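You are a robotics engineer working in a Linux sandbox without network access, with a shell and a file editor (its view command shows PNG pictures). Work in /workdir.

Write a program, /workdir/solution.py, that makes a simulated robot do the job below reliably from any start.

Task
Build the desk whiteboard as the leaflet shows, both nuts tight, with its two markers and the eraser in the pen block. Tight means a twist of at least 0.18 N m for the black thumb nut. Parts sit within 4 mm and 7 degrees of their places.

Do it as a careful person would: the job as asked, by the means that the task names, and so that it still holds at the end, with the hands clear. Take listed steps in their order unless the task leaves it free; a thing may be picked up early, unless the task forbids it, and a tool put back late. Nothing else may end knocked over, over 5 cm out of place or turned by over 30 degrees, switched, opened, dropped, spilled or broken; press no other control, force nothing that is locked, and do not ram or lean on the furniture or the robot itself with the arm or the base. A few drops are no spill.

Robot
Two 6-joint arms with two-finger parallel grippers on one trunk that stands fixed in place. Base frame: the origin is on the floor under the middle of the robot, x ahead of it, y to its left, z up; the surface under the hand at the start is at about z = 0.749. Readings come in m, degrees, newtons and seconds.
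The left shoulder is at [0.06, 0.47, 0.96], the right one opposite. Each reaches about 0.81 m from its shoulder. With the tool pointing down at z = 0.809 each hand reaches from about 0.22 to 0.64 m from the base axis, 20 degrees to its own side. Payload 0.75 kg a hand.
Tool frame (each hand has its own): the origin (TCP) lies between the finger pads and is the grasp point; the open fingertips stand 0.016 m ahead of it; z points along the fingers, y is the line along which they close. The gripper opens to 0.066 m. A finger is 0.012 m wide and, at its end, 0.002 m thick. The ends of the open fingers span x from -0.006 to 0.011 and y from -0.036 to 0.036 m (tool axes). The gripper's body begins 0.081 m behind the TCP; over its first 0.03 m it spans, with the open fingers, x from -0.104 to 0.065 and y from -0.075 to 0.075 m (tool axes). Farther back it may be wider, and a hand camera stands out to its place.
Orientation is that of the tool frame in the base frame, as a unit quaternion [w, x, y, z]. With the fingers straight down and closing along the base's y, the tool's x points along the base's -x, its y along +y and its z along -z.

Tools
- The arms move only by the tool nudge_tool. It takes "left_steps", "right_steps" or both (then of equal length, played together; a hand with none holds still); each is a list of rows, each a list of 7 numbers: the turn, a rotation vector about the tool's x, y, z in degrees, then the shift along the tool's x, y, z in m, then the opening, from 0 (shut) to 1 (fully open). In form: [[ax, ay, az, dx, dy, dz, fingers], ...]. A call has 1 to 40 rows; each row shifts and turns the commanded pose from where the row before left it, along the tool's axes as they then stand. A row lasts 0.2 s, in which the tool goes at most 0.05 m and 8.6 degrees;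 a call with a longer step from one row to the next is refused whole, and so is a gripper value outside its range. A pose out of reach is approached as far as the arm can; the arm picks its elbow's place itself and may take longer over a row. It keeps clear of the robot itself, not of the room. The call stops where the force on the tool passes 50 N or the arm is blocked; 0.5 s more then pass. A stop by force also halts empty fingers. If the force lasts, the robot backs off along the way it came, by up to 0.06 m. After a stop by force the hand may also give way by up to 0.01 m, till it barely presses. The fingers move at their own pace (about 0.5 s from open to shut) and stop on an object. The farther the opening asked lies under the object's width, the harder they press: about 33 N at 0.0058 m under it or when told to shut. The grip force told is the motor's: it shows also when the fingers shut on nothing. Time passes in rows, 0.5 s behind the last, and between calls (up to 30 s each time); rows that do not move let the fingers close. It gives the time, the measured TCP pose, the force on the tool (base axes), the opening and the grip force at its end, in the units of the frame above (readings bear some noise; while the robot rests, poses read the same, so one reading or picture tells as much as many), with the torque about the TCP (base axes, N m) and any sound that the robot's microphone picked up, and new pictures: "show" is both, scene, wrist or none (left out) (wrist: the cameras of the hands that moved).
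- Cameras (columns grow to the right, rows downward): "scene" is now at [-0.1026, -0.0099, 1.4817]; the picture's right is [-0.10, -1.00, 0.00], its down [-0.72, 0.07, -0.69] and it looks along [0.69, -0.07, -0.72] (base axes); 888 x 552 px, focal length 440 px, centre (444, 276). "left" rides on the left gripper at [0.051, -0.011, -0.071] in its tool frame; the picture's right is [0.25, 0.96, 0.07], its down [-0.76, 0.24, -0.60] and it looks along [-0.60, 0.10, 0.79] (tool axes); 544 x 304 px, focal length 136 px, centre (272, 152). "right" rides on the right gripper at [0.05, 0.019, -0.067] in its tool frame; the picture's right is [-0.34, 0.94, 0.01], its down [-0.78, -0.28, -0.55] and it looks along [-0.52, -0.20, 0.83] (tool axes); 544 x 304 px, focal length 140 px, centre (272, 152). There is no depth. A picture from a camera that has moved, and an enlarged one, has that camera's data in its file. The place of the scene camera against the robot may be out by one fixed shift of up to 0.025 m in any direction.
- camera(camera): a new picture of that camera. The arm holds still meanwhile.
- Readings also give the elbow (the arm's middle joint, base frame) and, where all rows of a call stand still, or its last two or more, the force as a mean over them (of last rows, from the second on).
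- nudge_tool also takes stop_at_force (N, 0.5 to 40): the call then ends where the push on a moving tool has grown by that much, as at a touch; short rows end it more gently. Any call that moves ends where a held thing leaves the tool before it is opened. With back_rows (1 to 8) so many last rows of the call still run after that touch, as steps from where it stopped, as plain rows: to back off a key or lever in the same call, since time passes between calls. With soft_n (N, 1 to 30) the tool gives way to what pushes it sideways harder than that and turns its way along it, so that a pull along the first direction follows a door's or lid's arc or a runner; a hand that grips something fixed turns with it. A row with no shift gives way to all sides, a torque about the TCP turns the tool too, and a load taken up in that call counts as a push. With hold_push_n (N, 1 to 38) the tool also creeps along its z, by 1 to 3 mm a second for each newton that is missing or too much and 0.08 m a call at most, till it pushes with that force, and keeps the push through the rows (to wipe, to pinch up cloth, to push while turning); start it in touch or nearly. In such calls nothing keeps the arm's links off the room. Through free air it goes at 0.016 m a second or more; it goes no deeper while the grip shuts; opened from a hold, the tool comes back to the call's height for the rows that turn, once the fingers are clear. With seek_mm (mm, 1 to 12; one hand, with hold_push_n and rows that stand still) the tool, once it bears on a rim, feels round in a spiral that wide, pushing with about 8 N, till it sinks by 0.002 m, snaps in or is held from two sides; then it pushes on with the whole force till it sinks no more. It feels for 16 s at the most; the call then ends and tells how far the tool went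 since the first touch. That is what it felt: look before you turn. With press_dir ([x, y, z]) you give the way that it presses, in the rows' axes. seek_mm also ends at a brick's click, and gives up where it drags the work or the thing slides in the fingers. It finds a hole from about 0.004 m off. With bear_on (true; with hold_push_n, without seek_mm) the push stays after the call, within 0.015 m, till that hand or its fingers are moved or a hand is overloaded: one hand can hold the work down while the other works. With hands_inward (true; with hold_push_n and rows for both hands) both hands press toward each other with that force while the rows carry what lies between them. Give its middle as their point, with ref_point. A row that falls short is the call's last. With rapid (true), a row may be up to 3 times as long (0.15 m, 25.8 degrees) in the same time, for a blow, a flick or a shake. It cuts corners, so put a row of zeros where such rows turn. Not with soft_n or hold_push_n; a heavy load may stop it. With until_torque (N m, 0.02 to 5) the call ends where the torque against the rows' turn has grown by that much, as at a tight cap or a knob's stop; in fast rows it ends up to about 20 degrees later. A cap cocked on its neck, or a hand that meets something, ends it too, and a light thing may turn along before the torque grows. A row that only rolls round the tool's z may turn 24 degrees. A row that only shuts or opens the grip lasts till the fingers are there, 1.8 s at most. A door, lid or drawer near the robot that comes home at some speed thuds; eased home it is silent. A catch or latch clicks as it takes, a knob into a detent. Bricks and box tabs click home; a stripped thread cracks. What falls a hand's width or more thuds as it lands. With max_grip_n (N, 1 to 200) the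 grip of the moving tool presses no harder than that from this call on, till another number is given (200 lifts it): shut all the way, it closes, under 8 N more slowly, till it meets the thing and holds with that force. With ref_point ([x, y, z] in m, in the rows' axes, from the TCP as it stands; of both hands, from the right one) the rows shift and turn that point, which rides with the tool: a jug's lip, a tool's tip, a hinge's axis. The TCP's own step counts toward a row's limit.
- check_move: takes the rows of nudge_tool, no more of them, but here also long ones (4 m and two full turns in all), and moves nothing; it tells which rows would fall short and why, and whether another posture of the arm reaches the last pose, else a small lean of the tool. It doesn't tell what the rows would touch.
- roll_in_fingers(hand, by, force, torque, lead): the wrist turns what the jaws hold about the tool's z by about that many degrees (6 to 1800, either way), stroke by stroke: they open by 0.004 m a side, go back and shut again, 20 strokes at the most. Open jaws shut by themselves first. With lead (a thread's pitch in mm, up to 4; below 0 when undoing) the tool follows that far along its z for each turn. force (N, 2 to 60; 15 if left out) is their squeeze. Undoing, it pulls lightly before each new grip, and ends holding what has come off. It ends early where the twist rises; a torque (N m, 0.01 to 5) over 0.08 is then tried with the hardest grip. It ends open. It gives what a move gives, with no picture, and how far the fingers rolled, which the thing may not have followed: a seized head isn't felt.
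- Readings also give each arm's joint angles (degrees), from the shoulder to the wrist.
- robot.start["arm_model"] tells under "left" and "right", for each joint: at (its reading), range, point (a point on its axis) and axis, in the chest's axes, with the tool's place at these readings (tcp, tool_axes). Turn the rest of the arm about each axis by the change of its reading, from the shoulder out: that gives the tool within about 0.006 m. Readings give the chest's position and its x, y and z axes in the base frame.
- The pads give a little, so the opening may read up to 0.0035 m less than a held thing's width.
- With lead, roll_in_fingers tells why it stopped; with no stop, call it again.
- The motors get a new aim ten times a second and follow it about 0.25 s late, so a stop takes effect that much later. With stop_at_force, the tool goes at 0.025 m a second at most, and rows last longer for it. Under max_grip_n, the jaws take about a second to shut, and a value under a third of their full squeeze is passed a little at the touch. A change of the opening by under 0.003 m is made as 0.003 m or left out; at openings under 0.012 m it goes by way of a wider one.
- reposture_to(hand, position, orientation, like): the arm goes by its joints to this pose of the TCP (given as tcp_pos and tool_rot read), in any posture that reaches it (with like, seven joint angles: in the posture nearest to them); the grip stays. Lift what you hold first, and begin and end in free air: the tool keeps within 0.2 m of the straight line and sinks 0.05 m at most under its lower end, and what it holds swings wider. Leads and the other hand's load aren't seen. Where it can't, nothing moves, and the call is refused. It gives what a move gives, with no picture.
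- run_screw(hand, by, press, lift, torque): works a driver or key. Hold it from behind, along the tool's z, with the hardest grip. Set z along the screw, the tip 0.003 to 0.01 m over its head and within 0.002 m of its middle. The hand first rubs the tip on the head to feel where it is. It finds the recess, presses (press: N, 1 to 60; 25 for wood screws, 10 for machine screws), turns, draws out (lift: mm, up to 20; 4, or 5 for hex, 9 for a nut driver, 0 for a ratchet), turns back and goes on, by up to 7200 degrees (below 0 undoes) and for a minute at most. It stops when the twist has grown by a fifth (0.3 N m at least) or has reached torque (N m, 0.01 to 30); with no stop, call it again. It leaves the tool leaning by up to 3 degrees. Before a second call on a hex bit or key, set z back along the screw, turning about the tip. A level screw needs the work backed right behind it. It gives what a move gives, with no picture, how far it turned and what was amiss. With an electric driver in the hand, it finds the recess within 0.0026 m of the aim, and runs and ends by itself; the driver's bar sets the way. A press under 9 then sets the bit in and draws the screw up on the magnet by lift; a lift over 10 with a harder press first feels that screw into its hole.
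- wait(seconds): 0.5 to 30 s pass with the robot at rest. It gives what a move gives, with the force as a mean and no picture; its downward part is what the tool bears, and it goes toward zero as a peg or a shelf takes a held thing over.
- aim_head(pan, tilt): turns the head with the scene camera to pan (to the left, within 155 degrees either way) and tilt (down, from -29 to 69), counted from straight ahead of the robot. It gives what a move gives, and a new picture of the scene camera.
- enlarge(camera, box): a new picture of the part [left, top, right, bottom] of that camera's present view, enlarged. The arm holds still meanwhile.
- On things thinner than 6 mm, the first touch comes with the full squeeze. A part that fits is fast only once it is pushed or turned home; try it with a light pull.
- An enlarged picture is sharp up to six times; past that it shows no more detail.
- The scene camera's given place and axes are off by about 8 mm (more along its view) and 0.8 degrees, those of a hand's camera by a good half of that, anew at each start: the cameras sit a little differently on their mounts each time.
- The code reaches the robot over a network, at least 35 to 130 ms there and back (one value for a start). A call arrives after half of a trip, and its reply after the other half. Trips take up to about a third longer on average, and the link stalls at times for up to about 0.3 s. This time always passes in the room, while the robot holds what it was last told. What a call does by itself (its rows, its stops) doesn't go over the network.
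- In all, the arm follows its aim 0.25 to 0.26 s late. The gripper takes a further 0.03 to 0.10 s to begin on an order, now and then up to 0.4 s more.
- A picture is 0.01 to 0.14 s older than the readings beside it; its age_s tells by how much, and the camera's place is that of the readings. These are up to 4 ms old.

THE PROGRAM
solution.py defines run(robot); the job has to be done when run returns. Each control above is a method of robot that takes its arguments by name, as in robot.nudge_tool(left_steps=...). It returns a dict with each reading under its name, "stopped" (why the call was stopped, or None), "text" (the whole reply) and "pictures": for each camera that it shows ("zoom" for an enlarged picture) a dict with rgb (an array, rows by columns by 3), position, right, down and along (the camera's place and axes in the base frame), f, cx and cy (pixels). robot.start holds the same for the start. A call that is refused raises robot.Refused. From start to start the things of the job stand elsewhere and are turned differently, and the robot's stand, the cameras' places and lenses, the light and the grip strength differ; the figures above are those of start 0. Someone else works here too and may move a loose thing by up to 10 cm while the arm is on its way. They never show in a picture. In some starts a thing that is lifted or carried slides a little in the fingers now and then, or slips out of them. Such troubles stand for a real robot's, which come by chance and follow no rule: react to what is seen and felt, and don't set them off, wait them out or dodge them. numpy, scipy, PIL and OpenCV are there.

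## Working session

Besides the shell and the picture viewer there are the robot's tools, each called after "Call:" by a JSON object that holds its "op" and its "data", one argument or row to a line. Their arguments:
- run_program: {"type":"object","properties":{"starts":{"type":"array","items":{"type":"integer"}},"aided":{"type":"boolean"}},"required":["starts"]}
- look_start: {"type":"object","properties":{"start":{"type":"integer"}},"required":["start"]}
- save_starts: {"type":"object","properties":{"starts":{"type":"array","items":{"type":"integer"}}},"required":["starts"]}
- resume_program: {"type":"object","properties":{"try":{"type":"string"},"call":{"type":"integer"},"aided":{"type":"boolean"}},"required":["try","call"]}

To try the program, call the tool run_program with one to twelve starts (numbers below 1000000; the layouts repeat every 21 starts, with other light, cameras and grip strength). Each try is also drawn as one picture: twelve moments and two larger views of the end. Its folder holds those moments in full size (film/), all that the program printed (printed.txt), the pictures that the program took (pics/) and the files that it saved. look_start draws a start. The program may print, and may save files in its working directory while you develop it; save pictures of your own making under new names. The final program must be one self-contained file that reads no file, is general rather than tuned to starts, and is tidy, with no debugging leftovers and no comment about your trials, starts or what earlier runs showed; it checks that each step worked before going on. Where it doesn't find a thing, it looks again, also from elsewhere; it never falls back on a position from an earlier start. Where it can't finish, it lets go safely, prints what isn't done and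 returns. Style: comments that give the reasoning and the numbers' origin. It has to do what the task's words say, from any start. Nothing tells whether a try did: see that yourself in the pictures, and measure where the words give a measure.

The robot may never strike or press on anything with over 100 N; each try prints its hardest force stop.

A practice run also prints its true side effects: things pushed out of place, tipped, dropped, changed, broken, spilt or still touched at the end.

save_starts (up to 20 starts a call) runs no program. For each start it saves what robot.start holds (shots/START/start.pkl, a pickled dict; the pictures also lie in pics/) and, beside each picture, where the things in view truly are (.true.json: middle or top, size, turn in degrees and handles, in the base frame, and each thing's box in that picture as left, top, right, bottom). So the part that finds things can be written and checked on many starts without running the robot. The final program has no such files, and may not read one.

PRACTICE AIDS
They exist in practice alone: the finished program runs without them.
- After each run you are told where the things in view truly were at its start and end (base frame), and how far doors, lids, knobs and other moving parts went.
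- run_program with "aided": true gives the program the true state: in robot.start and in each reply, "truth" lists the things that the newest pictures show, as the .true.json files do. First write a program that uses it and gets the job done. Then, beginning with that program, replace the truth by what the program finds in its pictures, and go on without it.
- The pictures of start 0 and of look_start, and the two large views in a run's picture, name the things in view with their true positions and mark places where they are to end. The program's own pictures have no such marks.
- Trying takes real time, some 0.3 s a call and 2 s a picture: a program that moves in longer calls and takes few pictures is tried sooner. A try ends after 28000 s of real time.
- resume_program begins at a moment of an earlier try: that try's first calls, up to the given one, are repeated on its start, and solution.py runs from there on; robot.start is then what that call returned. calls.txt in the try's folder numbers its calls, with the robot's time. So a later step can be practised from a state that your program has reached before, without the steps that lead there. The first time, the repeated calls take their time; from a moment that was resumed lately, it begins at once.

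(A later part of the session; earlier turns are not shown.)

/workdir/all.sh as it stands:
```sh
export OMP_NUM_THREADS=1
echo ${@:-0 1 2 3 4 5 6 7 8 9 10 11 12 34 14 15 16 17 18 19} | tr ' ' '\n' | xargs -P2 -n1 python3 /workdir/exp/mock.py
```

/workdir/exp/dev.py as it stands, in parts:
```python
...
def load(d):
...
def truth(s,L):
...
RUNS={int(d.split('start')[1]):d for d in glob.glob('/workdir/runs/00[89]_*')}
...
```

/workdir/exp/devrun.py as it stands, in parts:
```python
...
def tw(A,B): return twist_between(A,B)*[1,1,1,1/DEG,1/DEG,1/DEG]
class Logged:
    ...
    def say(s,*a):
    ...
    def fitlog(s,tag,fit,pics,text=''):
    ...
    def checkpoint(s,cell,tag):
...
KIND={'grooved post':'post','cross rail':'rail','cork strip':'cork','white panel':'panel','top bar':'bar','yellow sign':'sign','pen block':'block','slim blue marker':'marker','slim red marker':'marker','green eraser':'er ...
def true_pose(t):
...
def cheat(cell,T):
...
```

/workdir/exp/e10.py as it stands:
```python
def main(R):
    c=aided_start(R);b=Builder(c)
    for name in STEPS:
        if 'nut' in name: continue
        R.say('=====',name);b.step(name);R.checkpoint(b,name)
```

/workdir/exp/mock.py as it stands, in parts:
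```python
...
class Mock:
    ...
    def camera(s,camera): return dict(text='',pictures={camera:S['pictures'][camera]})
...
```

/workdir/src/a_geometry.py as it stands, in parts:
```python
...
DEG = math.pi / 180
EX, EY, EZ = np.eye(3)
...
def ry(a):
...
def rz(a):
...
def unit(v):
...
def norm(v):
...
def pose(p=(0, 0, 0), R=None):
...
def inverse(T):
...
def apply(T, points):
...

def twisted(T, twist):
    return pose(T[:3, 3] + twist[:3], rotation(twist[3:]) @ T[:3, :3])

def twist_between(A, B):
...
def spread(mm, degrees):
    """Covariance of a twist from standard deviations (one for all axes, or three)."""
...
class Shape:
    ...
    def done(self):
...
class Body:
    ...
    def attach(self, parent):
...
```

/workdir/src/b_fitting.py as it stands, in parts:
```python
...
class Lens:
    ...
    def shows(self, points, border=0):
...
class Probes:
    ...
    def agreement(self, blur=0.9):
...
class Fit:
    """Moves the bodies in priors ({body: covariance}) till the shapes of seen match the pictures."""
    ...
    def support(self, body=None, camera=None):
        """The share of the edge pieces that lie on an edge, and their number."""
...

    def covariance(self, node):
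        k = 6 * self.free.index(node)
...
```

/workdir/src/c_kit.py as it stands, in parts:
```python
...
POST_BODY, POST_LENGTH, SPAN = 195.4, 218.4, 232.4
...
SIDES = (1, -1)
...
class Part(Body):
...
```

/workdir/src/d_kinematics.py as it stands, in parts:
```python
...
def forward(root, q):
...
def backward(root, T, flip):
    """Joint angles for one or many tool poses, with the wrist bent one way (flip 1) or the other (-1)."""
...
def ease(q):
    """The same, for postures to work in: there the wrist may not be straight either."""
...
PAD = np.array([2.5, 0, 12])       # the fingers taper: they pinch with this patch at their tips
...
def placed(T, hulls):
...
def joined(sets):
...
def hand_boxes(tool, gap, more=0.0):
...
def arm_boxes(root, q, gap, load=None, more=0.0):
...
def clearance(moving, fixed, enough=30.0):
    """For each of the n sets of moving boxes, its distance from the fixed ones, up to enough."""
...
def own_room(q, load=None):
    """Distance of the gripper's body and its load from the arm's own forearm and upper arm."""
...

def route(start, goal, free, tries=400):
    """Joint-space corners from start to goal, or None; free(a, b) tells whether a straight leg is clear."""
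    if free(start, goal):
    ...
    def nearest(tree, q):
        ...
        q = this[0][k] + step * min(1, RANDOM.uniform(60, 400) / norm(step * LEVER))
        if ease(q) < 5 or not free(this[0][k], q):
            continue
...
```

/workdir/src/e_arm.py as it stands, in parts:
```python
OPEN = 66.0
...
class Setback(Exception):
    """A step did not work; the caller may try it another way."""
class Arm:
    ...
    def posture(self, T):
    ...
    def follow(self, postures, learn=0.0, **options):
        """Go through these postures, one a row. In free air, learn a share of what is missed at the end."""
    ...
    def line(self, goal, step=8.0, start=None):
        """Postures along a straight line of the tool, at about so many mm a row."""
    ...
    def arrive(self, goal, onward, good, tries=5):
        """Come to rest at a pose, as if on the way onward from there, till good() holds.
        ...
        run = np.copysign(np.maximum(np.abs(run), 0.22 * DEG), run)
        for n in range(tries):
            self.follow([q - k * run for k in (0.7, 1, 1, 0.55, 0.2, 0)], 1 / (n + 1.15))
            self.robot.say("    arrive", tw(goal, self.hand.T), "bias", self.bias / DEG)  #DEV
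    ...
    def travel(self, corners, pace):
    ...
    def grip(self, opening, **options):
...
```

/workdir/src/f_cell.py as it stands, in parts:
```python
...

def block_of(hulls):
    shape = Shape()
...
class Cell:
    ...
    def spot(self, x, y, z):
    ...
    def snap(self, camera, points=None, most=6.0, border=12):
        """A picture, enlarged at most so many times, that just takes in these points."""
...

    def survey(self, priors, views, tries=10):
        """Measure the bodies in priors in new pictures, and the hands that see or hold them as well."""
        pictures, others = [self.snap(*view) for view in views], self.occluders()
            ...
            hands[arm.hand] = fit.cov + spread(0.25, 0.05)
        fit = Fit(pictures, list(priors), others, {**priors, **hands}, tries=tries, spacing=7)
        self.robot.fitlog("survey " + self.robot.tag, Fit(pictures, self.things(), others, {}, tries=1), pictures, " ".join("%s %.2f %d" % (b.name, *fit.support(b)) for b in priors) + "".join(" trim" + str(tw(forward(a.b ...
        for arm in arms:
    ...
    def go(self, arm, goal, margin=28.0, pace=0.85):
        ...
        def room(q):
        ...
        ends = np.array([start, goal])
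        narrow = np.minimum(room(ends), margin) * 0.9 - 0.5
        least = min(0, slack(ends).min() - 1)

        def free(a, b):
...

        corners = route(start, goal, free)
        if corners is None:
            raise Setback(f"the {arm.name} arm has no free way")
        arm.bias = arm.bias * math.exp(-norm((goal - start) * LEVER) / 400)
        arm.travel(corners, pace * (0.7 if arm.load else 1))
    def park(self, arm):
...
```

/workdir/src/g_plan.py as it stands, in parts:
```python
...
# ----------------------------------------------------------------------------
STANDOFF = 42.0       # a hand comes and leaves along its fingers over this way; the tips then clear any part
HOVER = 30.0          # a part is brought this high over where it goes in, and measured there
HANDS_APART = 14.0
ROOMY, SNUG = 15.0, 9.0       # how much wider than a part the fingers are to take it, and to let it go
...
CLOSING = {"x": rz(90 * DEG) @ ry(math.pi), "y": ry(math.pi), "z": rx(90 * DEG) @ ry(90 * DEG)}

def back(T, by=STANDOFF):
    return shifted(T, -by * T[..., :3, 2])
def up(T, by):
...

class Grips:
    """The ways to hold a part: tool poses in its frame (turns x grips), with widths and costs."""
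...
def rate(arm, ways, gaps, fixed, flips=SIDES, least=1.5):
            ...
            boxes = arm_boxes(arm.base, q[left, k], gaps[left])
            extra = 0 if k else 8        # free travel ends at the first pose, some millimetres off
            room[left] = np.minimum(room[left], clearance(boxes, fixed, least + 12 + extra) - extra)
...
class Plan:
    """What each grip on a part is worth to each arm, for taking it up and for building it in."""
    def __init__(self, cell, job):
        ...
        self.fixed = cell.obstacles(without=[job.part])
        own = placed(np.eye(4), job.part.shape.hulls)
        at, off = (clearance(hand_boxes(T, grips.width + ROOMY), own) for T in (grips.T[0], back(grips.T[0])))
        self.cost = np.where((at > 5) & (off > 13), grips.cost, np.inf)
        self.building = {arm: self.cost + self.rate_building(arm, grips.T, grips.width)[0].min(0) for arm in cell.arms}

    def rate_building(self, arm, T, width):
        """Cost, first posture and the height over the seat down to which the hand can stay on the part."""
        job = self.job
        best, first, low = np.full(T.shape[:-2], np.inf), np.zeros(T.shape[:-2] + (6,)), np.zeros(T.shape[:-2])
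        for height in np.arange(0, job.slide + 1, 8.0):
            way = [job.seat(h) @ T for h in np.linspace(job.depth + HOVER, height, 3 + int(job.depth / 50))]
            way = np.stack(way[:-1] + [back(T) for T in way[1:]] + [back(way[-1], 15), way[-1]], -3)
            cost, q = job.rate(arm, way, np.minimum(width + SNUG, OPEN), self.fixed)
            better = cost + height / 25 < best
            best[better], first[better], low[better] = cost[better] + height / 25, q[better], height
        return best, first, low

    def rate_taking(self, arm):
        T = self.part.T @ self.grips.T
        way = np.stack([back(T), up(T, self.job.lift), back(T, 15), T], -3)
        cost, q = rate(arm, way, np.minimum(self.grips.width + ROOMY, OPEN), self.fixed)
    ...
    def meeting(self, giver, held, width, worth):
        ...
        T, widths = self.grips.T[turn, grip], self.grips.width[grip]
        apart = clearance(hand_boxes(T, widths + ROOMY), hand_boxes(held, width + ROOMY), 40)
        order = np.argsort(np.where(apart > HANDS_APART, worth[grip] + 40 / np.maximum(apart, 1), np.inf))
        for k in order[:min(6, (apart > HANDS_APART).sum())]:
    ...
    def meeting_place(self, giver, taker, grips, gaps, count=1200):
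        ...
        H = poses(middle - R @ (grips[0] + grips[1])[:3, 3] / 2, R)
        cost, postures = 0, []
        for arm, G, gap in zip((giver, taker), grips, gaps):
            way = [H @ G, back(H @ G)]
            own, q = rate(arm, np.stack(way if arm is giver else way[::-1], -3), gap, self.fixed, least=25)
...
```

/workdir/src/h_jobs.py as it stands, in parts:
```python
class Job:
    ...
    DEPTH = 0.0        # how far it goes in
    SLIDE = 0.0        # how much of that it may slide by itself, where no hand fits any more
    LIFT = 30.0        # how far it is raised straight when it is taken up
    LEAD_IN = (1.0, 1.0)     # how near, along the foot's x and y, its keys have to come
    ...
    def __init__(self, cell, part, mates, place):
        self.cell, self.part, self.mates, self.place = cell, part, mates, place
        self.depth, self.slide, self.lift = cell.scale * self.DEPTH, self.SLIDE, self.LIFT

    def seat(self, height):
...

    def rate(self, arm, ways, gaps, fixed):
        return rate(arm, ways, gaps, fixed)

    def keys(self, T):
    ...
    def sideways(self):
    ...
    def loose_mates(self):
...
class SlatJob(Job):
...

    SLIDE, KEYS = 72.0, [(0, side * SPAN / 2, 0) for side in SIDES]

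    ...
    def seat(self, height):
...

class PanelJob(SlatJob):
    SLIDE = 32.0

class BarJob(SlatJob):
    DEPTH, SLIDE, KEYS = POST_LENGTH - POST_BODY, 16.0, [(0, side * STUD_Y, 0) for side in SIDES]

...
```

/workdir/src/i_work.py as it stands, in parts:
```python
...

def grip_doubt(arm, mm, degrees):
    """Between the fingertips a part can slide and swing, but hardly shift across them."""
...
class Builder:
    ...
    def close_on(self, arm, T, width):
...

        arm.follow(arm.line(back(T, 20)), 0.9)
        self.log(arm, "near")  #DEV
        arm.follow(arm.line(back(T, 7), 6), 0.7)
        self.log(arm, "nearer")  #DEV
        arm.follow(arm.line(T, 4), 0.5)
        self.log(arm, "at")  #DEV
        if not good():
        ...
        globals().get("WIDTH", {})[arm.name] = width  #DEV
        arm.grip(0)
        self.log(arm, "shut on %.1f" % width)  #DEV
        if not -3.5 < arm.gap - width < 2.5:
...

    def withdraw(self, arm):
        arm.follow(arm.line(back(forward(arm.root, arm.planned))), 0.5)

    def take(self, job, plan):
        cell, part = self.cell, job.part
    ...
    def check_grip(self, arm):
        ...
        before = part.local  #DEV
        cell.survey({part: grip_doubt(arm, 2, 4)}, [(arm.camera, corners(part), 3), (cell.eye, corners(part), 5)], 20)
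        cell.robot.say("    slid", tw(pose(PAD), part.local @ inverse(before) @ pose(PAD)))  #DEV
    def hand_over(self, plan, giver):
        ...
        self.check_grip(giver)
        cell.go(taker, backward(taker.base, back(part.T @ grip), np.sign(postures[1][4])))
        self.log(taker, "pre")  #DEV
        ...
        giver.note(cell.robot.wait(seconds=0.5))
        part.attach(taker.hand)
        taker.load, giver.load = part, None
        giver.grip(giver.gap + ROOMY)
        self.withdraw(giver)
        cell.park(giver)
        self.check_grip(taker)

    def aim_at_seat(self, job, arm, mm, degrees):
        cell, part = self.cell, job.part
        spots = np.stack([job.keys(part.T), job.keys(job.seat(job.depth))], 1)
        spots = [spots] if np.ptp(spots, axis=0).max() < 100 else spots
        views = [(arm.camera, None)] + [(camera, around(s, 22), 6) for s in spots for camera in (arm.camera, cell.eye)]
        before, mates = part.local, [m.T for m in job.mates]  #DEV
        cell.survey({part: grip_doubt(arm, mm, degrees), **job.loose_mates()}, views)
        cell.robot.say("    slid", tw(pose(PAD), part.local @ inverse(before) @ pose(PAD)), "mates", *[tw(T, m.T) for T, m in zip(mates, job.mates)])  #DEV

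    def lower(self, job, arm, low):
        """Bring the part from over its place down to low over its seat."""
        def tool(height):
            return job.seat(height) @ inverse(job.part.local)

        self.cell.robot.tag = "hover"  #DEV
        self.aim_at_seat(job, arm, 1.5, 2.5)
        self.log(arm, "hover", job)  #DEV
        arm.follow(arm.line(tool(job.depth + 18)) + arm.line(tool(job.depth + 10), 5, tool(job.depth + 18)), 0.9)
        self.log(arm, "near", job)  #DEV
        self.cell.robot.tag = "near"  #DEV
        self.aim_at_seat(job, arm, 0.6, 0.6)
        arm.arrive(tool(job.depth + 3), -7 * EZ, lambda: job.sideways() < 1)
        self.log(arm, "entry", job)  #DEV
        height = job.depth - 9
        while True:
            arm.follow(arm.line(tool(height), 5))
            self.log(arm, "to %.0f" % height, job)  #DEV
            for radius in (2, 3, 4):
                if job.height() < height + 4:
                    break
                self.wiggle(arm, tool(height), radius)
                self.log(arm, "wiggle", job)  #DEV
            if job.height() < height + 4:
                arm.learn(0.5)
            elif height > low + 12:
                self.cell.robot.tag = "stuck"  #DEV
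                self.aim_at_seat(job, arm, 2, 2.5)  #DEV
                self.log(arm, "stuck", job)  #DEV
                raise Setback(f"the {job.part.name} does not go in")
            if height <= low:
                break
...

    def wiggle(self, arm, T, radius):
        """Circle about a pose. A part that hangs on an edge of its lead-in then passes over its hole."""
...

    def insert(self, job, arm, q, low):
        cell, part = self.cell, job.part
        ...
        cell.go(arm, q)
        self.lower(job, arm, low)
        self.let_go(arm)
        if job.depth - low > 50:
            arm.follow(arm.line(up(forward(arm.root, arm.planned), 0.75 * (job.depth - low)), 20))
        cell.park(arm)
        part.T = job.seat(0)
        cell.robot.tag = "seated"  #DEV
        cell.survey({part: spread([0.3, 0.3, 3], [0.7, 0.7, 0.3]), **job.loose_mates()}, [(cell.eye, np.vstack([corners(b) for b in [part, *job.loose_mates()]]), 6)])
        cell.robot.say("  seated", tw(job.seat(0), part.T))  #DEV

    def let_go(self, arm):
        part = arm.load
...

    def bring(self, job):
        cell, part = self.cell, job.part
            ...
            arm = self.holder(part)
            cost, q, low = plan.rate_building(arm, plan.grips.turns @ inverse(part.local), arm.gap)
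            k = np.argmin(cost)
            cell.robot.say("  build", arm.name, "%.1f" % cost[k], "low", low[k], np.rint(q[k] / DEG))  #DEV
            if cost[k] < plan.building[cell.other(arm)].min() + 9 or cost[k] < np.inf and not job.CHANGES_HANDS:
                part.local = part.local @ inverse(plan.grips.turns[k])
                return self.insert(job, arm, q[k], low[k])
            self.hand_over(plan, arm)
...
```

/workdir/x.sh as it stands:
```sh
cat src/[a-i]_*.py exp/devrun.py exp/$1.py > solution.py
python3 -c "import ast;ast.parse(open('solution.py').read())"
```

```bash
cd /workdir && python3 - <<'E'
def sub(p,a,b,n=1):
    s=open(p).read();assert s.count(a)>=1,(p,a);open(p,'w').write(s.replace(a,b))
p='src/d_kinematics.py'
sub(p,'''def route(start, goal, free, tries=400):
    """Joint-space corners from start to goal, or None; free(a, b) tells whether a straight leg is clear."""''','''def route(start, goal, free, exits, tries=250):
    """Joint-space corners from start to goal, or None.

    free(a, b) tells whether a straight leg is clear; exits(q) suggests first steps away from an end."""''')
sub(p,'''    for n in range(tries):
        this, other''','''    first = [exits(start), exits(goal)]
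    for n in range(tries):
        this, other''')
sub(p,'''        if ease(q) < 5 or not free(this[0][k], q):''','''        if n // 2 < len(first[n % 2]):
            q = first[n % 2][n // 2]
            k = nearest(this, q)
        if ease(q) < 3 or not free(this[0][k], q):''')
p='src/f_cell.py'
sub(p,'''        narrow = np.minimum(room(ends), margin) * 0.9 - 0.5
''','''        narrow = np.minimum(room(ends) - 1.5, 0.4 * margin)
''')
sub(p,'''        corners = route(start, goal, free)
        if corners is None:
            raise Setback(f"the {arm.name} arm has no free way")
''','''        def exits(q):
            T = forward(arm.root, q)
            return [backward(arm.root, up(back(T, a), b), np.sign(q[4])) for a, b in ((50, 0), (0, 70), (50, 90), (30, 200))]

        while not (corners := route(start, goal, free, exits)):
            margin, narrow = 0.65 * margin, np.minimum(narrow, 0.26 * margin)
            if margin < 10:
                raise Setback(f"the {arm.name} arm has no free way")
''')
sub(p,'''    def survey(self, priors, views, tries=10):
        """Measure the bodies in priors in new pictures, and the hands that see or hold them as well."""''','''    def survey(self, priors, views, mishap=None):
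        """Measure the bodies in priors in new pictures, and the hands that see or hold them as well.

        mishap ({body: covariance}) is a rare, bigger move; it is believed where it fits clearly better."""''')
sub(p,'''        fit = Fit(pictures, list(priors), others, {**priors, **hands}, tries=tries, spacing=7)
''','''        before = {node: node.local for node in [*priors, *hands]}
        fit = Fit(pictures, list(priors), others, {**priors, **hands}, tries=10, spacing=7)
        for body, cov in (mishap or {}).items():
            usual = {node: node.local for node in before}
            put_back(before)
            rare = Fit(pictures, list(priors), others, {**priors, **hands, body: cov}, tries=40, spacing=7)
            self.robot.say("    usual %.2f %d rare %.2f %d" % (*fit.support(body), *rare.support(body)), "merit %.1f %.1f" % (fit.merit(body), rare.merit(body)), tw(usual[body], body.local))  #DEV
            if rare.merit(body) > fit.merit(body) + 3:
                fit = rare
            else:
                put_back(usual)
''')
sub(p,'''def block_of(hulls):''','''def put_back(places):
    for body, local in places.items():
        body.local = local


def block_of(hulls):''')
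p='src/b_fitting.py'
sub(p,'''    def covariance(self, node):''','''    def merit(self, body):
        """How many more of a body's edge pieces lie on an edge than would by chance."""
        return float(sum((p.agreement() - 0.35) @ p.weight for p in self.probes if p.body is body))

    def covariance(self, node):''')
p='src/e_arm.py'
sub(p,"1 / (n + 1.15))","0.35)")
p='src/g_plan.py'
s=open(p).read();a=s.index("    def rate_building");b=s.index("    def rate_taking")
s=s[:a]+'''    def rate_building(self, arm, T, width):
        """Cost, first posture and the best of the job's ways to end (height over the seat, pitch)."""
        job, shape = self.job, T.shape[:-2]
        best, first, end = np.full(shape, np.inf), np.zeros(shape + (6,)), np.zeros(shape + (2,))
        for low, pitch, dislike in job.endings():
            way = [job.guide(h, low, pitch) @ T for h in np.linspace(job.depth + HOVER, low, 3 + int(job.depth / 50))]
            way = np.stack(way[:-1] + [back(way[-1]), back(way[-1], 15), way[-1]], -3)
            cost, q = job.rate(arm, way, np.minimum(width + SNUG, OPEN), self.fixed)
            better = cost + dislike < best
            best[better], first[better], end[better] = cost[better] + dislike, q[better], (low, pitch)
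        return best, first, end

'''+s[b:]
open(p,'w').write(s)
sub(p,'''        cost, postures = 0, []
''','''        # A long part is measured best when it lies across the scene camera's view.
        along = H[:, :3, np.argmax(self.part.shape.high - self.part.shape.low)]
        cost, postures = 4 * (along * unit(middle - self.cell.eye.T[:3, 3])).sum(1) ** 2, []
''')
p='src/h_jobs.py'
sub(p,'''    SLIDE = 0.0        # how much of that it may slide by itself, where no hand fits any more
''','''    SLIDES = (0,)      # how much of that it may slide by itself, where no hand fits any more
    PITCHES = (0,)     # by how many degrees the hand may tip up about the part, once its mates guide it
''')
sub(p,'''        self.depth, self.slide, self.lift = cell.scale * self.DEPTH, self.SLIDE, self.LIFT
''','''        self.depth, self.lift = cell.scale * self.DEPTH, self.LIFT
''')
sub(p,'''    def rate(self, arm, ways, gaps, fixed):
        return rate(arm, ways, gaps, fixed)
''','''    def endings(self):
        return [(low, pitch * DEG, (low / 20) ** 2 + pitch / 25) for low in self.SLIDES for pitch in self.PITCHES]

    def guide(self, height, low, pitch):
        """The frame that the grip follows on the way in. The hand tips up over the last 60 mm."""
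        return self.seat(height) @ pose(R=ry(pitch * np.clip(1 - (height - low) / 60, 0, 1)))

    def rate(self, arm, ways, gaps, fixed):
        return rate(arm, ways, gaps, fixed)
''')
sub(p,'''    SLIDE, KEYS = 72.0, [(0, side * SPAN / 2, 0) for side in SIDES]''','''    # Let go more than 30 mm up, a slat see-saws on the lower finger till its ends leave the grooves.
    SLIDES, PITCHES, KEYS = (0, 8, 16, 24), (0, 15, 25, 35), [(0, side * SPAN / 2, 0) for side in SIDES]''')
sub(p,"    SLIDE = 32.0","    PITCHES = (0,)")
sub(p,"    DEPTH, SLIDE, KEYS = POST_LENGTH - POST_BODY, 16.0, [","    DEPTH, SLIDES, PITCHES, KEYS = POST_LENGTH - POST_BODY, (0, 14), (0,), [")
p='src/i_work.py'
s=open(p).read();a=s.index("    def aim_at_seat");b=s.index("    def wiggle")
s=s[:a]+'''    def aim_at_seat(self, job, arm, mm, degrees):
        cell, part = self.cell, job.part
        spots = np.stack([job.keys(part.T), job.keys(job.seat(job.depth))], 1)
        spots = [spots] if np.ptp(spots, axis=0).max() < 100 else spots
        views = [(arm.camera, None)] + [(camera, around(s, 22), 6) for s in spots for camera in (arm.camera, cell.eye)
                                        if camera.lens.shows(s).any()]
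        before, mates = part.local, [m.T for m in job.mates]  #DEV
        cell.survey({part: grip_doubt(arm, mm, degrees), **job.loose_mates()}, views, {part: grip_doubt(arm, 5, 5)})
        cell.robot.say("    slid", tw(pose(PAD), part.local @ inverse(before) @ pose(PAD)), "mates", *[tw(T, m.T) for T, m in zip(mates, job.mates)])  #DEV

    def lower(self, job, arm, low, pitch):
        """Bring the part from over its place down to low over its seat."""
        def tool(height):
            return job.guide(height, low, pitch) @ inverse(job.part.local)

        def behind():
            return arm.hand.T[2, 3] - forward(arm.root, arm.planned)[2, 3]

        self.cell.robot.tag = "hover"  #DEV
        self.aim_at_seat(job, arm, 1.5, 2.5)
        self.log(arm, "hover", job)  #DEV
        arm.follow(arm.line(tool(job.depth + 18)) + arm.line(tool(job.depth + 10), 5, tool(job.depth + 18)), 0.4)
        self.log(arm, "near", job)  #DEV
        self.cell.robot.tag = "near"  #DEV
        self.aim_at_seat(job, arm, 0.6, 0.6)
        arm.arrive(tool(job.depth + 3), -7 * EZ, lambda: job.sideways() < 1)
        self.log(arm, "entry", job)  #DEV
        height = job.depth + 3
        while height > low:
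            heights = np.linspace(height, max(low, min(height - 12, max(2 * height - job.depth - 12, height - 30))), 7)
            height = heights[-1]
            weak = {"max_grip_n": 4} if pitch and height < low + 60 else {}
            arm.follow([arm.posture(tool(h)) for h in heights[1:]], **weak)
            self.log(arm, "to %.0f" % height, job)  #DEV
            for radius in (2, 3, 4):
                if behind() < 4:
                    break
                self.wiggle(arm, tool(height), radius)
                self.log(arm, "wiggle", job)  #DEV
            if pitch and weak: self.cell.robot.fitlog("pitch", None, [self.cell.snap(arm.camera), self.cell.snap(self.cell.eye, corners(job.part))])  #DEV
            if behind() > 4 and height > low + 12:
                self.cell.robot.tag = "stuck"  #DEV
                self.aim_at_seat(job, arm, 2, 2.5)  #DEV
                self.log(arm, "stuck", job)  #DEV
                raise Setback(f"the {job.part.name} does not go in")
        if low == 0 and not pitch:
            arm.follow(arm.line(tool(-job.PRESS), 4))
            self.log(arm, "pressed", job)  #DEV

'''+s[b:]
open(p,'w').write(s)
sub(p,"def insert(self, job, arm, q, low):","def insert(self, job, arm, q, end):")
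sub(p,"self.lower(job, arm, low)","self.lower(job, arm, *end)")
sub(p,'''        if job.depth - low > 50:
            arm.follow(arm.line(up(forward(arm.root, arm.planned), 0.75 * (job.depth - low)), 20))
''','')
sub(p,'''job.loose_mates()]]), 6)])''','''job.loose_mates()]]), 6)], {part: spread([0.5, 0.5, 15], [4, 1, 0.5])})''')
sub(p,"cost, q, low = plan.rate_building","cost, q, end = plan.rate_building")
sub(p,'"low", low[k],','"end", end[k],')
sub(p,"q[k], low[k])","q[k], end[k])")
sub(p,"        arm.grip(0)\n","        arm.grip(0, max_grip_n=200)\n")
sub(p,'''        arm.follow(arm.line(back(T, 20)), 0.9)
        self.log(arm, "near")  #DEV
        arm.follow(arm.line(back(T, 7), 6), 0.7)
        self.log(arm, "nearer")  #DEV
        arm.follow(arm.line(T, 4), 0.5)
''','''        arm.follow(arm.line(back(T, 20)), 0.4)
        self.log(arm, "near")  #DEV
        arm.follow(arm.line(T, 6), 0.35)
''')
sub(p,"{part: grip_doubt(arm, 2, 4)}, [(arm.camera, corners(part), 3), (cell.eye, corners(part), 5)], 20)","{part: grip_doubt(arm, 0.6, 3)}, [(arm.camera, corners(part), 3), (cell.eye, corners(part), 5)],\n                    {part: grip_doubt(arm, 5, 8)})")
sub(p,"def grip_doubt(arm, mm, degrees):","def grip_doubt(arm, mm, degrees):")
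p='src/g_plan.py'
s=open(p).read();a=s.index("def back(");b=s.index("class Grips");fn=s[a:b];open(p,'w').write(s[:a]+s[b:])
fn=fn.replace("by=STANDOFF","by=42.0").replace("def back(T, by=42.0):\n",'def back(T, by=42.0):\n    """A tool pose drawn back along the fingers; after 42 mm their tips clear any of the parts."""\n')
sub('src/a_geometry.py',"def twisted(",fn+"def twisted(")
sub(p,"STANDOFF = 42.0       # a hand comes and leaves along its fingers over this way; the tips then clear any part\n","")
E
sh x.sh e10; time sh all.sh 5 16 8 1; for n in 5 16 8 1; do grep -E "plan|build|CRASH" /tmp/mock$n/out.txt | cut -c1-150 | sed -n '3,12p;$p'; done
```

```text
[100 t130 w10 c11]   plan post direct [inf inf] take 0.9 build [ inf 0.83] best 9.0 left [  0.     0.69 183.58] z [-0.   -0.26 -0.97] y [ 1.  0. -0.]
[109 t141 w11 c11]   build left inf end [0. 0.] [0. 0. 0. 0. 0. 0.]
[125 t163 w11 c12]   build right 1.0 end [0. 0.] [  52.   40.   95. -115.   67.  140.]
[140 t187 w14 c14]   plan rail direct [inf inf] take 0.9 build [3.42 3.32] best 11.3 left [ 0.   20.27 19.09] z [-0.   -0.26 -0.97] y [ 1.  0. -0.]
[149 t198 w14 c14]   build left inf end [0. 0.] [0. 0. 0. 0. 0. 0.]
[166 t226 w15 c15]   build right 3.1 end [8.   0.61] [  53.   36.   88. -122.   51. -135.]
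[199 t287 w17 c17]   plan cork direct [inf inf] take 3.0 build [3.46 3.43] best 12.8 right [ 0.   51.46 35.5 ] z [ 0.  0. -1.] y [-1.  0.  0.]
[208 t298 w17 c17]   build right inf end [0. 0.] [0. 0. 0. 0. 0. 0.]
[225 t325 w18 c18]   build left 3.4 end [24.    0.26] [-52.  38.  82. 127.  43. 134.]
[254 t366 w21 c21]   plan rail direct [inf inf] take 1.1 build [3.09 3.08] best 11.8 left [-0.   22.08 18.85] z [ 0. -0. -1.] y [-1. -0. -0.]
[307 t438 w23 c23] CRASH Setback('no grip on the panel leads to its place') first_grip:1449 < take:1639 < bring:1770 < step:1784 < main:1862 < run:185
[102 t123 w11 c11]   plan post direct [2.01  inf] take 0.7 build [1.27 1.09] best 2.0 left [ -0.    -6.72 114.92] z [ 0.    0.71 -0.71] y [-1.  0.  0.
[111 t133 w11 c11]   build left 1.3 end [0. 0.] [-36.  51.  43. -38.  59.  61.]
[128 t156 w14 c14]   plan rail direct [inf inf] take 1.0 build [2.5  4.59] best 12.5 left [ 0.   21.53 18.66] z [ 0.  0. -1.] y [-1.  0.  0.]
[137 t165 w14 c14]   build left inf end [0. 0.] [0. 0. 0. 0. 0. 0.]
[155 t191 w15 c15]   build right 4.4 end [24.    0.44] [  54.   43.   76. -146.   34. -119.]
[183 t223 w17 c17]   plan cork direct [inf inf] take 1.7 build [3.09 4.35] best 11.9 right [ -0.   -50.08  34.84] z [-0. -0. -1.] y [ 1. -0.  0.]
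[192 t234 w17 c17]   build right inf end [0. 0.] [0. 0. 0. 0. 0. 0.]
[208 t260 w18 c18]   build left 3.1 end [24.    0.26] [-50.  25. 108. 127.  56. 126.]
[236 t292 w20 c20]   plan rail direct [7.76  inf] take 1.3 build [2.64 3.78] best 7.8 left [  0.   -34.23  18.3 ] z [ 0.   -0.5  -0.87] y [ 1.  0. -0.
[245 t301 w20 c20]   build left 2.0 end [16.  0.] [-33.  44.  37. -23.  80.  51.]
[499 t637 w34 c34]   build left 1.0 end [0. 0.] [-58.  40.  69.  46.  79.  73.]
[100 t121 w11 c11]   plan post direct [inf inf] take 0.8 build [ inf 0.71] best 9.4 left [ 10.94  -0.   114.63] z [-0.97  0.   -0.26] y [ 0. -1. -0.]
[109 t134 w11 c11]   build left inf end [0. 0.] [0. 0. 0. 0. 0. 0.]
[125 t154 w12 c12]   build right 0.7 end [0. 0.] [   1.    9.  107.   65.   72. -111.]
[140 t174 w15 c15]   plan rail direct [inf inf] take 1.1 build [5.21 1.27] best 9.6 left [-0.   22.34 18.94] z [ 0. -0. -1.] y [-1. -0. -0.]
[149 t184 w15 c15]   build left inf end [0. 0.] [0. 0. 0. 0. 0. 0.]
[165 t208 w16 c16]   build right 1.0 end [0. 0.] [ 35.  29.  56.  -0.  95. -49.]
[189 t238 w18 c19]   plan cork direct [ inf 4.31] take 2.8 build [4.75 1.2 ] best 4.3 right [ -0.   -22.3   35.81] z [-0. -0. -1.] y [-1.  0.  0.]
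[198 t247 w19 c19]   build right 0.9 end [0. 0.] [ 35.  29.  54.  -0.  98. -49.]
[222 t279 w23 c23]   plan rail direct [inf inf] take 0.9 build [4.19 1.  ] best 9.5 left [-0.   22.34 18.94] z [ 0. -0. -1.] y [-1. -0. -0.]
[231 t289 w24 c24]   build left inf end [0. 0.] [0. 0. 0. 0. 0. 0.]
[465 t595 w37 c37]   build right 1.1 end [0. 0.] [  56.   10.  129. -117.   31.  138.]
[98 t128 w11 c11]   plan post direct [inf inf] take 0.9 build [ inf 0.93] best 9.1 left [  0.     0.69 176.29] z [-0.   -0.26 -0.97] y [ 1.  0. -0.]
[107 t138 w11 c11]   build left inf end [0. 0.] [0. 0. 0. 0. 0. 0.]
[123 t163 w12 c12]   build right 1.1 end [0. 0.] [  47.   44.   89. -121.   61.  141.]
[138 t187 w13 c13]   plan rail direct [inf inf] take 3.9 build [4.04 3.61] best 14.0 left [ -0.   -38.19  18.8 ] z [ 0.    0.26 -0.97] y [-1.  0. -0.]
[147 t197 w13 c13]   build left inf end [0. 0.] [0. 0. 0. 0. 0. 0.]
[164 t228 w14 c14]   build right 3.6 end [16.    0.44] [  49.   42.   78. -126.   45. -135.]
[192 t258 w16 c16]   plan cork direct [inf inf] take 1.4 build [3.92 3.61] best 12.4 right [ -0.   -49.37  34.5 ] z [-0. -0. -1.] y [ 1. -0.  0.]
[201 t268 w17 c17]   build right inf end [0. 0.] [0. 0. 0. 0. 0. 0.]
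[217 t290 w17 c17]   build left 3.7 end [24.    0.26] [-51.  45.  70. 122.  42. 140.]
[246 t331 w21 c21]   plan rail direct [inf inf] take 0.9 build [3.52 3.35] best 11.9 left [ -0.   -21.25  18.56] z [-0. -0. -1.] y [ 1. -0.  0.]
[299 t400 w24 c24] CRASH Setback('no grip on the panel leads to its place') first_grip:1449 < take:1639 < bring:1770 < step:1784 < main:1862 < run:185
real	1m1.038s
user	1m58.760s
sys	0m0.525s
```

```bash
cd /workdir && python3 - <<'E'
p='src/h_jobs.py';s=open(p).read()
s=s.replace("class PanelJob(SlatJob):\n    PITCHES = (0,)","class PanelJob(SlatJob):\n    SLIDES, PITCHES = range(0, 57, 8), (0,)")
open(p,'w').write(s)
E
cat > exp/sub.py <<'E'
def sub(p,a,b):
    s=open(p).read();assert s.count(a)>=1,(p,a);open(p,'w').write(s.replace(a,b))
def between(p,a,b,new):
    s=open(p).read();i=s.index(a);j=s.index(b,i) if b else len(s);open(p,'w').write(s[:i]+new+s[j:])
E
sh x.sh e10; sh all.sh 5 1; for n in 5 1; do sed -n '/= panel/,$p' /tmp/mock$n/out.txt | grep -E "plan|build|CRASH" | cut -c1-150 ; done
```

```text
[307 t438 w28 c28]   plan panel direct [inf inf] take 0.7 build [inf inf] best inf left [  0.     2.5  104.04] z [ 0.  0. -1.] y [-1.  0.  0.]
[307 t438 w28 c28] CRASH Setback('no grip on the panel leads to its place') first_grip:1449 < take:1639 < bring:1770 < step:1784 < main:1862 < run:185
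[299 t400 w27 c27]   plan panel direct [inf inf] take 0.7 build [inf inf] best inf left [  0.     2.5  100.12] z [ 0.  0. -1.] y [-1.  0.  0.]
[299 t400 w27 c27] CRASH Setback('no grip on the panel leads to its place') first_grip:1449 < take:1639 < bring:1770 < step:1784 < main:1862 < run:185
```

```bash
cd /workdir && cat > exp/ideal.py <<'E'
exec(open('/workdir/exp/dev.py').read())
LAY=[0,1,2,3,4,5,6,7,8,9,10,11,12,34,14,15,16,17,18,19]
class Quiet:
    def say(s,*a): pass
def ideal(n,upto):
    S=pickle.load(open('/workdir/shots/%d/start.pkl'%n,'rb'));TR=truth(*pickle.load(open(RUNS[n]+'/log.pkl','rb')))
    for t in TR: t['tilt']=0
    R=Quiet();R.start=S;c=Cell(R);cheat(c,TR);done={'foot':c.foot}
    for name,(kind,Kind,mates,place) in STEPS.items():
        P=[p for p in c.parts if p.name==kind and not p.built]
        if not P: P=[Part(kind,globals()[kind.split()[-1]+'_shape'],c.scale,c.foot)];P[0].local=pose((-60,-380,0));P[0].found=True;c.parts+=P
        job=Kind(c,P[0],[done[m] for m in mates],place)
        if name==upto: return c,job
        P[0].T=job.seat(0);P[0].built=True;done[name]=P[0]
E
cat > /tmp/t.py <<'E'
exec(open('/workdir/exp/ideal.py').read())
c,job=ideal(5,'panel');pl=Plan(c,job);a=c.arms[1];print(c.spot(35,0,210))
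for y in (25,50,75,100):
  for lean in (30,45,60,75):
    for roll in (0,math.pi):
      for sg in (1,-1):
        G=pose(c.scale*np.array([0,-y,94]),CLOSING['x']@ry(sg*lean*DEG)@rz(roll))@pose(-PAD)
        if G[1,2]<0: continue
        T=np.array([job.seat(h)@G for h in (job.depth+30,job.depth,56,40,24)]);q=backward(a.base,T,1)
        print(y,lean,'%.0f'%roll,np.rint(ease(q)),np.rint(q[0]/DEG),np.rint(clearance(arm_boxes(a.base,q,15),pl.fixed)),np.rint(own_room(q[0])))
E
OMP_NUM_THREADS=1 python3 /tmp/t.py
```

```text
[565.59 -11.42 959.07]
25 30 0 [-10. -10. -10. -10. -10.] [ 34.  51.  11.  24.  97. -45.] [30. 30. 30. 27. 14.] [30.]
25 30 3 [-10. -10. -10. -10. -10.] [ 33.  52.  11.  24.  97. 135.] [30. 30. 30. 30. 30.] [29.]
25 45 0 [-10. -10.   1.   8.  13.] [ 30.  53.  11.  36.  87. -48.] [30. 30. 25.  9. -6.] [30.]
25 45 3 [-10. -10.   6.  11.  16.] [ 30.  53.  11.  36.  87. 131.] [30. 30. 30. 30. 26.] [30.]
25 60 0 [ 8. 18. 25. 25. 24.] [ 27.  47.  29.  51.  72. -61.] [ 30.  30.  -0. -12. -20.] [30.]
25 60 3 [11. 20. 26. 25. 25.] [ 27.  46.  32.  52.  71. 117.] [30. 30. 28. 17.  2.] [30.]
25 75 0 [29. 29. 26. 25. 24.] [ 25.  41.  51.  74.  61. -83.] [ 30.  26. -19. -19. -24.] [30.]
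25 75 3 [29. 29. 26. 25. 24.] [25. 41. 52. 74. 61. 96.] [ 30.  26.   6.  -1. -11.] [30.]
50 30 0 [-10. -10. -10. -10. -10.] [ 32.  51.  11.  24.  98. -47.] [30. 30. 30. 30. 26.] [30.]
50 30 3 [-10. -10. -10. -10. -10.] [ 31.  51.  11.  24.  99. 133.] [30. 30. 30. 30. 23.] [27.]
50 45 0 [-10. -10.  16.  20.  23.] [ 28.  52.  11.  37.  89. -50.] [30. 30. 30. 23. 12.] [30.]
50 45 3 [-10.  -6.  18.  22.  25.] [ 28.  53.  11.  37.  89. 130.] [30. 30. 30. 26. 16.] [30.]
50 60 0 [18. 26. 29. 28. 28.] [ 25.  41.  40.  54.  70. -67.] [30. 30. 18. 10.  4.] [30.]
50 60 3 [20. 28. 29. 29. 28.] [ 25.  41.  42.  54.  70. 112.] [30. 30. 26. 14. 10.] [30.]
50 75 0 [32. 32. 29. 28. 27.] [ 23.  38.  56.  75.  63. -87.] [30. 26.  5.  3. -0.] [30.]
50 75 3 [32. 31. 29. 28. 26.] [23. 38. 57. 76. 63. 92.] [30. 30. 14. 10.  4.] [30.]
75 30 0 [-10. -10. -10. -10.   5.] [ 30.  50.  11.  25. 100. -48.] [30. 30. 30. 29. 19.] [30.]
75 30 3 [-10. -10. -10.   1.   9.] [ 29.  50.  11.  25. 100. 132.] [30. 30. 30. 24. 14.] [26.]
75 45 0 [-10.  10.  25.  28.  28.] [ 26.  52.  11.  38.  90. -51.] [30. 30. 30. 21. 12.] [30.]
75 45 3 [-10.  13.  26.  29.  28.] [ 25.  52.  11.  38.  90. 129.] [30. 30. 29. 17.  9.] [30.]
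75 60 0 [26. 32. 32. 31. 30.] [ 23.  37.  47.  55.  70. -71.] [30. 30. 26. 13.  9.] [30.]
75 60 3 [27. 33. 32. 31. 30.] [ 22.  37.  49.  56.  70. 108.] [30. 30. 21. 10.  9.] [30.]
75 75 0 [35. 34. 31. 30. 29.] [ 20.  35.  61.  76.  65. -90.] [30. 30. 14.  9.  4.] [30.]
75 75 3 [35. 34. 31. 30. 28.] [20. 35. 62. 77. 65. 89.] [30. 30. 11.  9.  3.] [30.]
100 30 0 [-10. -10.   6.  13.  18.] [ 28.  50.  11.  26. 101. -49.] [30. 30. 21. 12.  6.] [30.]
100 30 3 [-10. -10.  10.  16.  20.] [ 27.  50.  11.  26. 101. 130.] [30. 30. 20.  9.  5.] [24.]
100 45 0 [ 7. 19. 31. 32. 31.] [ 23.  43.  28.  39.  85. -57.] [30. 30. 21. 10.  5.] [30.]
100 45 3 [10. 21. 32. 32. 32.] [ 23.  42.  32.  39.  84. 121.] [30. 30. 18.  8.  5.] [30.]
100 60 0 [31. 36. 34. 34. 33.] [ 20.  34.  52.  57.  71. -74.] [30. 30. 20.  7.  5.] [30.]
100 60 3 [33. 36. 34. 34. 33.] [ 20.  34.  54.  57.  71. 104.] [30. 30. 16.  6.  4.] [30.]
100 75 0 [37. 36. 33. 32. 31.] [ 18.  33.  65.  77.  67. -92.] [30. 30. 15.  5.  3.] [30.]
100 75 3 [37. 36. 33. 32. 30.] [18. 33. 66. 77. 67. 87.] [30. 30. 11.  5.  1.] [30.]
```

```bash
cd /workdir && python3 - <<'E'
exec(open('exp/sub.py').read())
p='src/g_plan.py'
between(p,"        own = placed(np.eye(4), job.part.shape.hulls)","        self.building =",'''        self.own = placed(np.eye(4), job.part.shape.hulls)
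        self.cost = np.where(clearance(hand_boxes(grips.T[0], grips.width + ROOMY), self.own) > 5, grips.cost, np.inf)
''')
sub(p,"    def rate_building(",'''    def stand_off(self, T, width):
        """Where the hand waits before these grips: far enough back for the errors of free travel."""
        by = np.full(T.shape[:-2] + (1,), 42.0)
        for _ in range(4):
            by += 15 * (clearance(hand_boxes(back(T, by), width + ROOMY), self.own) < 12).reshape(by.shape)
        return back(T, by)

    def rate_building(''')
sub(p,'''        way = np.stack([back(T), up(T, self.job.lift), back(T, 15), T], -3)''','''        off = self.part.T @ self.grips.turns[:, None] @ self.stand_off(self.grips.T[0], self.grips.width)
        way = np.stack([off, up(T, self.job.lift), back(T, 15), T], -3)''')
sub(p,"way = [H @ G, back(H @ G)]","way = [H @ G, H @ self.stand_off(G, gap - ROOMY)]")
sub(p,"extra = 0 if k else 8 ","extra = 0 if k else 4 ")
sub(p,'''        apart = clearance(hand_boxes(T, widths + ROOMY), hand_boxes(held, width + ROOMY), 40)
''','''        leaving = joined([hand_boxes(back(held, by), width + ROOMY) for by in (0, 25, 50)])
        apart = np.minimum(*(clearance(hand_boxes(back(T, by), widths + ROOMY), leaving, 40) for by in (0, 35)))
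''')
p='src/i_work.py'
sub(p,"back(part.T @ grip), np.sign","part.T @ plan.stand_off(grip, width), np.sign")
sub(p,'''        giver.grip(giver.gap + ROOMY)
        self.withdraw(giver)
''','''        away = part.T @ plan.stand_off(inverse(part.T) @ giver.hand.T, giver.gap)
        giver.grip(giver.gap + ROOMY)
        giver.follow(giver.line(away, 12))
''')
E
sh x.sh e10; sh all.sh 5 1; for n in 5 1; do sed -n '/= panel/,$p' /tmp/mock$n/out.txt | grep -E "plan|build|CRASH" | cut -c1-150 ; done
```

```text
[307 t421 w35 c36]   plan panel direct [inf inf] take 0.7 build [6.02 4.26] best 12.4 right [  0.     2.5  104.04] z [ 0.  0. -1.] y [-1.  0.  0.]
[316 t431 w36 c36]   build right inf end [0. 0.] [0. 0. 0. 0. 0. 0.]
[332 t456 w37 c37]   build left 4.0 end [24.  0.] [ -24.   49.   36.  -72.   72. -100.]
[355 t485 w39 c39]   plan bar direct [inf inf] take 1.0 build [3.85 3.01] best 10.3 left [-0.   -0.69 18.11] z [ 0.    0.26 -0.97] y [-1.  0. -0.]
[364 t495 w39 c39]   build left inf end [0. 0.] [0. 0. 0. 0. 0. 0.]
[380 t518 w40 c40]   build right 1.4 end [14.  0.] [ 26.  39.  56.  59.  62. 101.]
[399 t533 w42 c42]   plan sign direct [ inf 6.25] take 1.2 build [6.7  1.82] best 6.2 right [ -0.   -43.54  31.2 ] z [ 0.    0.71 -0.71] y [ 1. -0.  0
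[409 t549 w43 c43]   build right 2.5 end [0. 0.] [ 30.  49.  29.  37.  77. 123.]
[426 t578 w44 c44]   plan block direct [inf inf] take 0.8 build [4.79 4.63] best 11.2 left [ 0.    2.5  29.62] z [ 0.  0. -1.] y [-1.  0.  0.]
[435 t589 w44 c44]   build left inf end [0. 0.] [0. 0. 0. 0. 0. 0.]
[451 t610 w45 c45]   build right 1.4 end [0. 0.] [  25.   39.   94.   85.   49. -124.]
[472 t630 w47 c47]   plan eraser direct [ inf 4.74] take 0.8 build [4.01 2.72] best 4.7 right [ 5.52 -0.   32.48] z [-0.26  0.   -0.97] y [0. 1. 0.]
[481 t641 w47 c47]   build right 1.7 end [0. 0.] [  49.   51.   49.  -13.   72. -124.]
[498 t665 w49 c49]   plan blue marker direct [1.75  inf] take 0.8 build [0.96 1.2 ] best 1.8 left [ 0.    8.17 85.51] z [-0.   -0.5  -0.87] y [-1.  0.
[507 t680 w49 c49]   build left 0.9 end [0. 0.] [-50.  35.  71.  20.  49. 140.]
[524 t702 w51 c51]   plan red marker direct [2.46  inf] take 0.8 build [1.58 1.12] best 2.5 left [-10.08  -5.82  80.21] z [ 0.75  0.43 -0.5 ] y [ 0.5 
[533 t712 w51 c51]   build left 1.5 end [0. 0.] [-63.  51.  57.  64.  68.  81.]
[301 t407 w33 c33]   plan panel direct [inf inf] take 0.7 build [9.25 5.25] best 15.8 right [ -0.    -2.5  100.12] z [-0. -0. -1.] y [ 1. -0.  0.]
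[312 t423 w34 c34]   build right inf end [0. 0.] [0. 0. 0. 0. 0. 0.]
[328 t444 w35 c35]   build left 7.2 end [40.  0.] [-23.  58.  32. -90.  68. -90.]
[348 t469 w37 c37] CRASH Setback('the left arm has no free way') go:1228 < park:1239 < insert:1759 < bring:1787 < step:1793 < main:1871 < run:1864
```

```bash
cd /workdir && python3 - <<'E'
exec(open('exp/sub.py').read())
p='src/g_plan.py'
sub(p,'''        for low, pitch, dislike in job.endings():
''','''        away = inverse(T[0]) @ self.stand_off(T[0], width)
        for low, pitch, dislike in job.endings():
''')
sub(p,"[back(way[-1]), back(way[-1], 15), way[-1]]","[way[-1] @ away, back(way[-1], 20), way[-1]]")
p='src/i_work.py'
between(p,"    def withdraw(","    def take(",'')
sub(p,"def insert(self, job, arm, q, end):\n        cell, part = self.cell, job.part","def insert(self, plan, arm, q, end):\n        cell, job, part = self.cell, plan.job, plan.part")
sub(p,"self.insert(job, arm","self.insert(plan, arm")
sub(p,"        self.let_go(arm)\n","        self.let_go(plan, arm, self.cell.foot, SNUG)\n")
between(p,"    def let_go(","    def bring(",'''    def let_go(self, plan, arm, bearer, wider):
        part, grip = arm.load, inverse(arm.load.local)
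        away = inverse(grip) @ plan.stand_off(grip, arm.gap)
        part.attach(bearer)
        arm.load = None
        # Ease off first, or the hand would spring on as the fingers open.
        if norm(twist_between(arm.hand.T, forward(arm.root, arm.planned))[:3]) > 3:
            arm.follow(arm.line(arm.hand.T))
        arm.grip(arm.gap + wider)
        self.log(arm, "open")  #DEV
        arm.follow(arm.line(forward(arm.root, arm.planned) @ away, 10))

''')
between(p,"        part.attach(taker.hand)\n","        cell.park(giver)",'''        taker.load = part
        self.let_go(plan, giver, taker.hand, ROOMY)
''')
sub('exp/e10.py',"        R.say('=====',name);b.step(name);R.checkpoint(b,name)","        R.say('=====',name);b.step(name);R.checkpoint(b,name);report(R,b,name)")
open('exp/devrun.py','a').write('''def report(R,b,name):
    p=b.done[name];T=[t for t in R.truth if KIND.get(t['name'])==p.name.split()[-1]]
    if T:
        t=min(T,key=lambda t:norm(np.array(t['centre'])*1e3-p.middle));F=[t for t in R.truth if 'foot' in t['name']]
        F=true_pose(F[0]) if F else b.cell.foot.T
        R.say('  TRUE',name,apply(inverse(F),np.array(t['centre'])*1e3)/b.cell.scale,'z',(np.array(t['foot_top_z'])*1e3-F[2,3])/b.cell.scale,'tilt',t['tilt'],'mine',apply(inverse(b.cell.foot.T),p.middle)/b.cell.scale)
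''')
E
sh x.sh e10; sh all.sh 5 1; for n in 5 1; do tail -1 /tmp/mock$n/out.txt | cut -c1-150 ; done
```

```text
[545 t749 w47 c47]   TRUE red marker [-123.98  352.74   60.26] z [  4.09 117.45] tilt 0 mine [-36.  16.  78.]
[570 t766 w56 c56]   TRUE red marker [-119.22  351.05   60.8 ] z [  4.27 116.27] tilt 0 mine [-36.  16.  78.]
```

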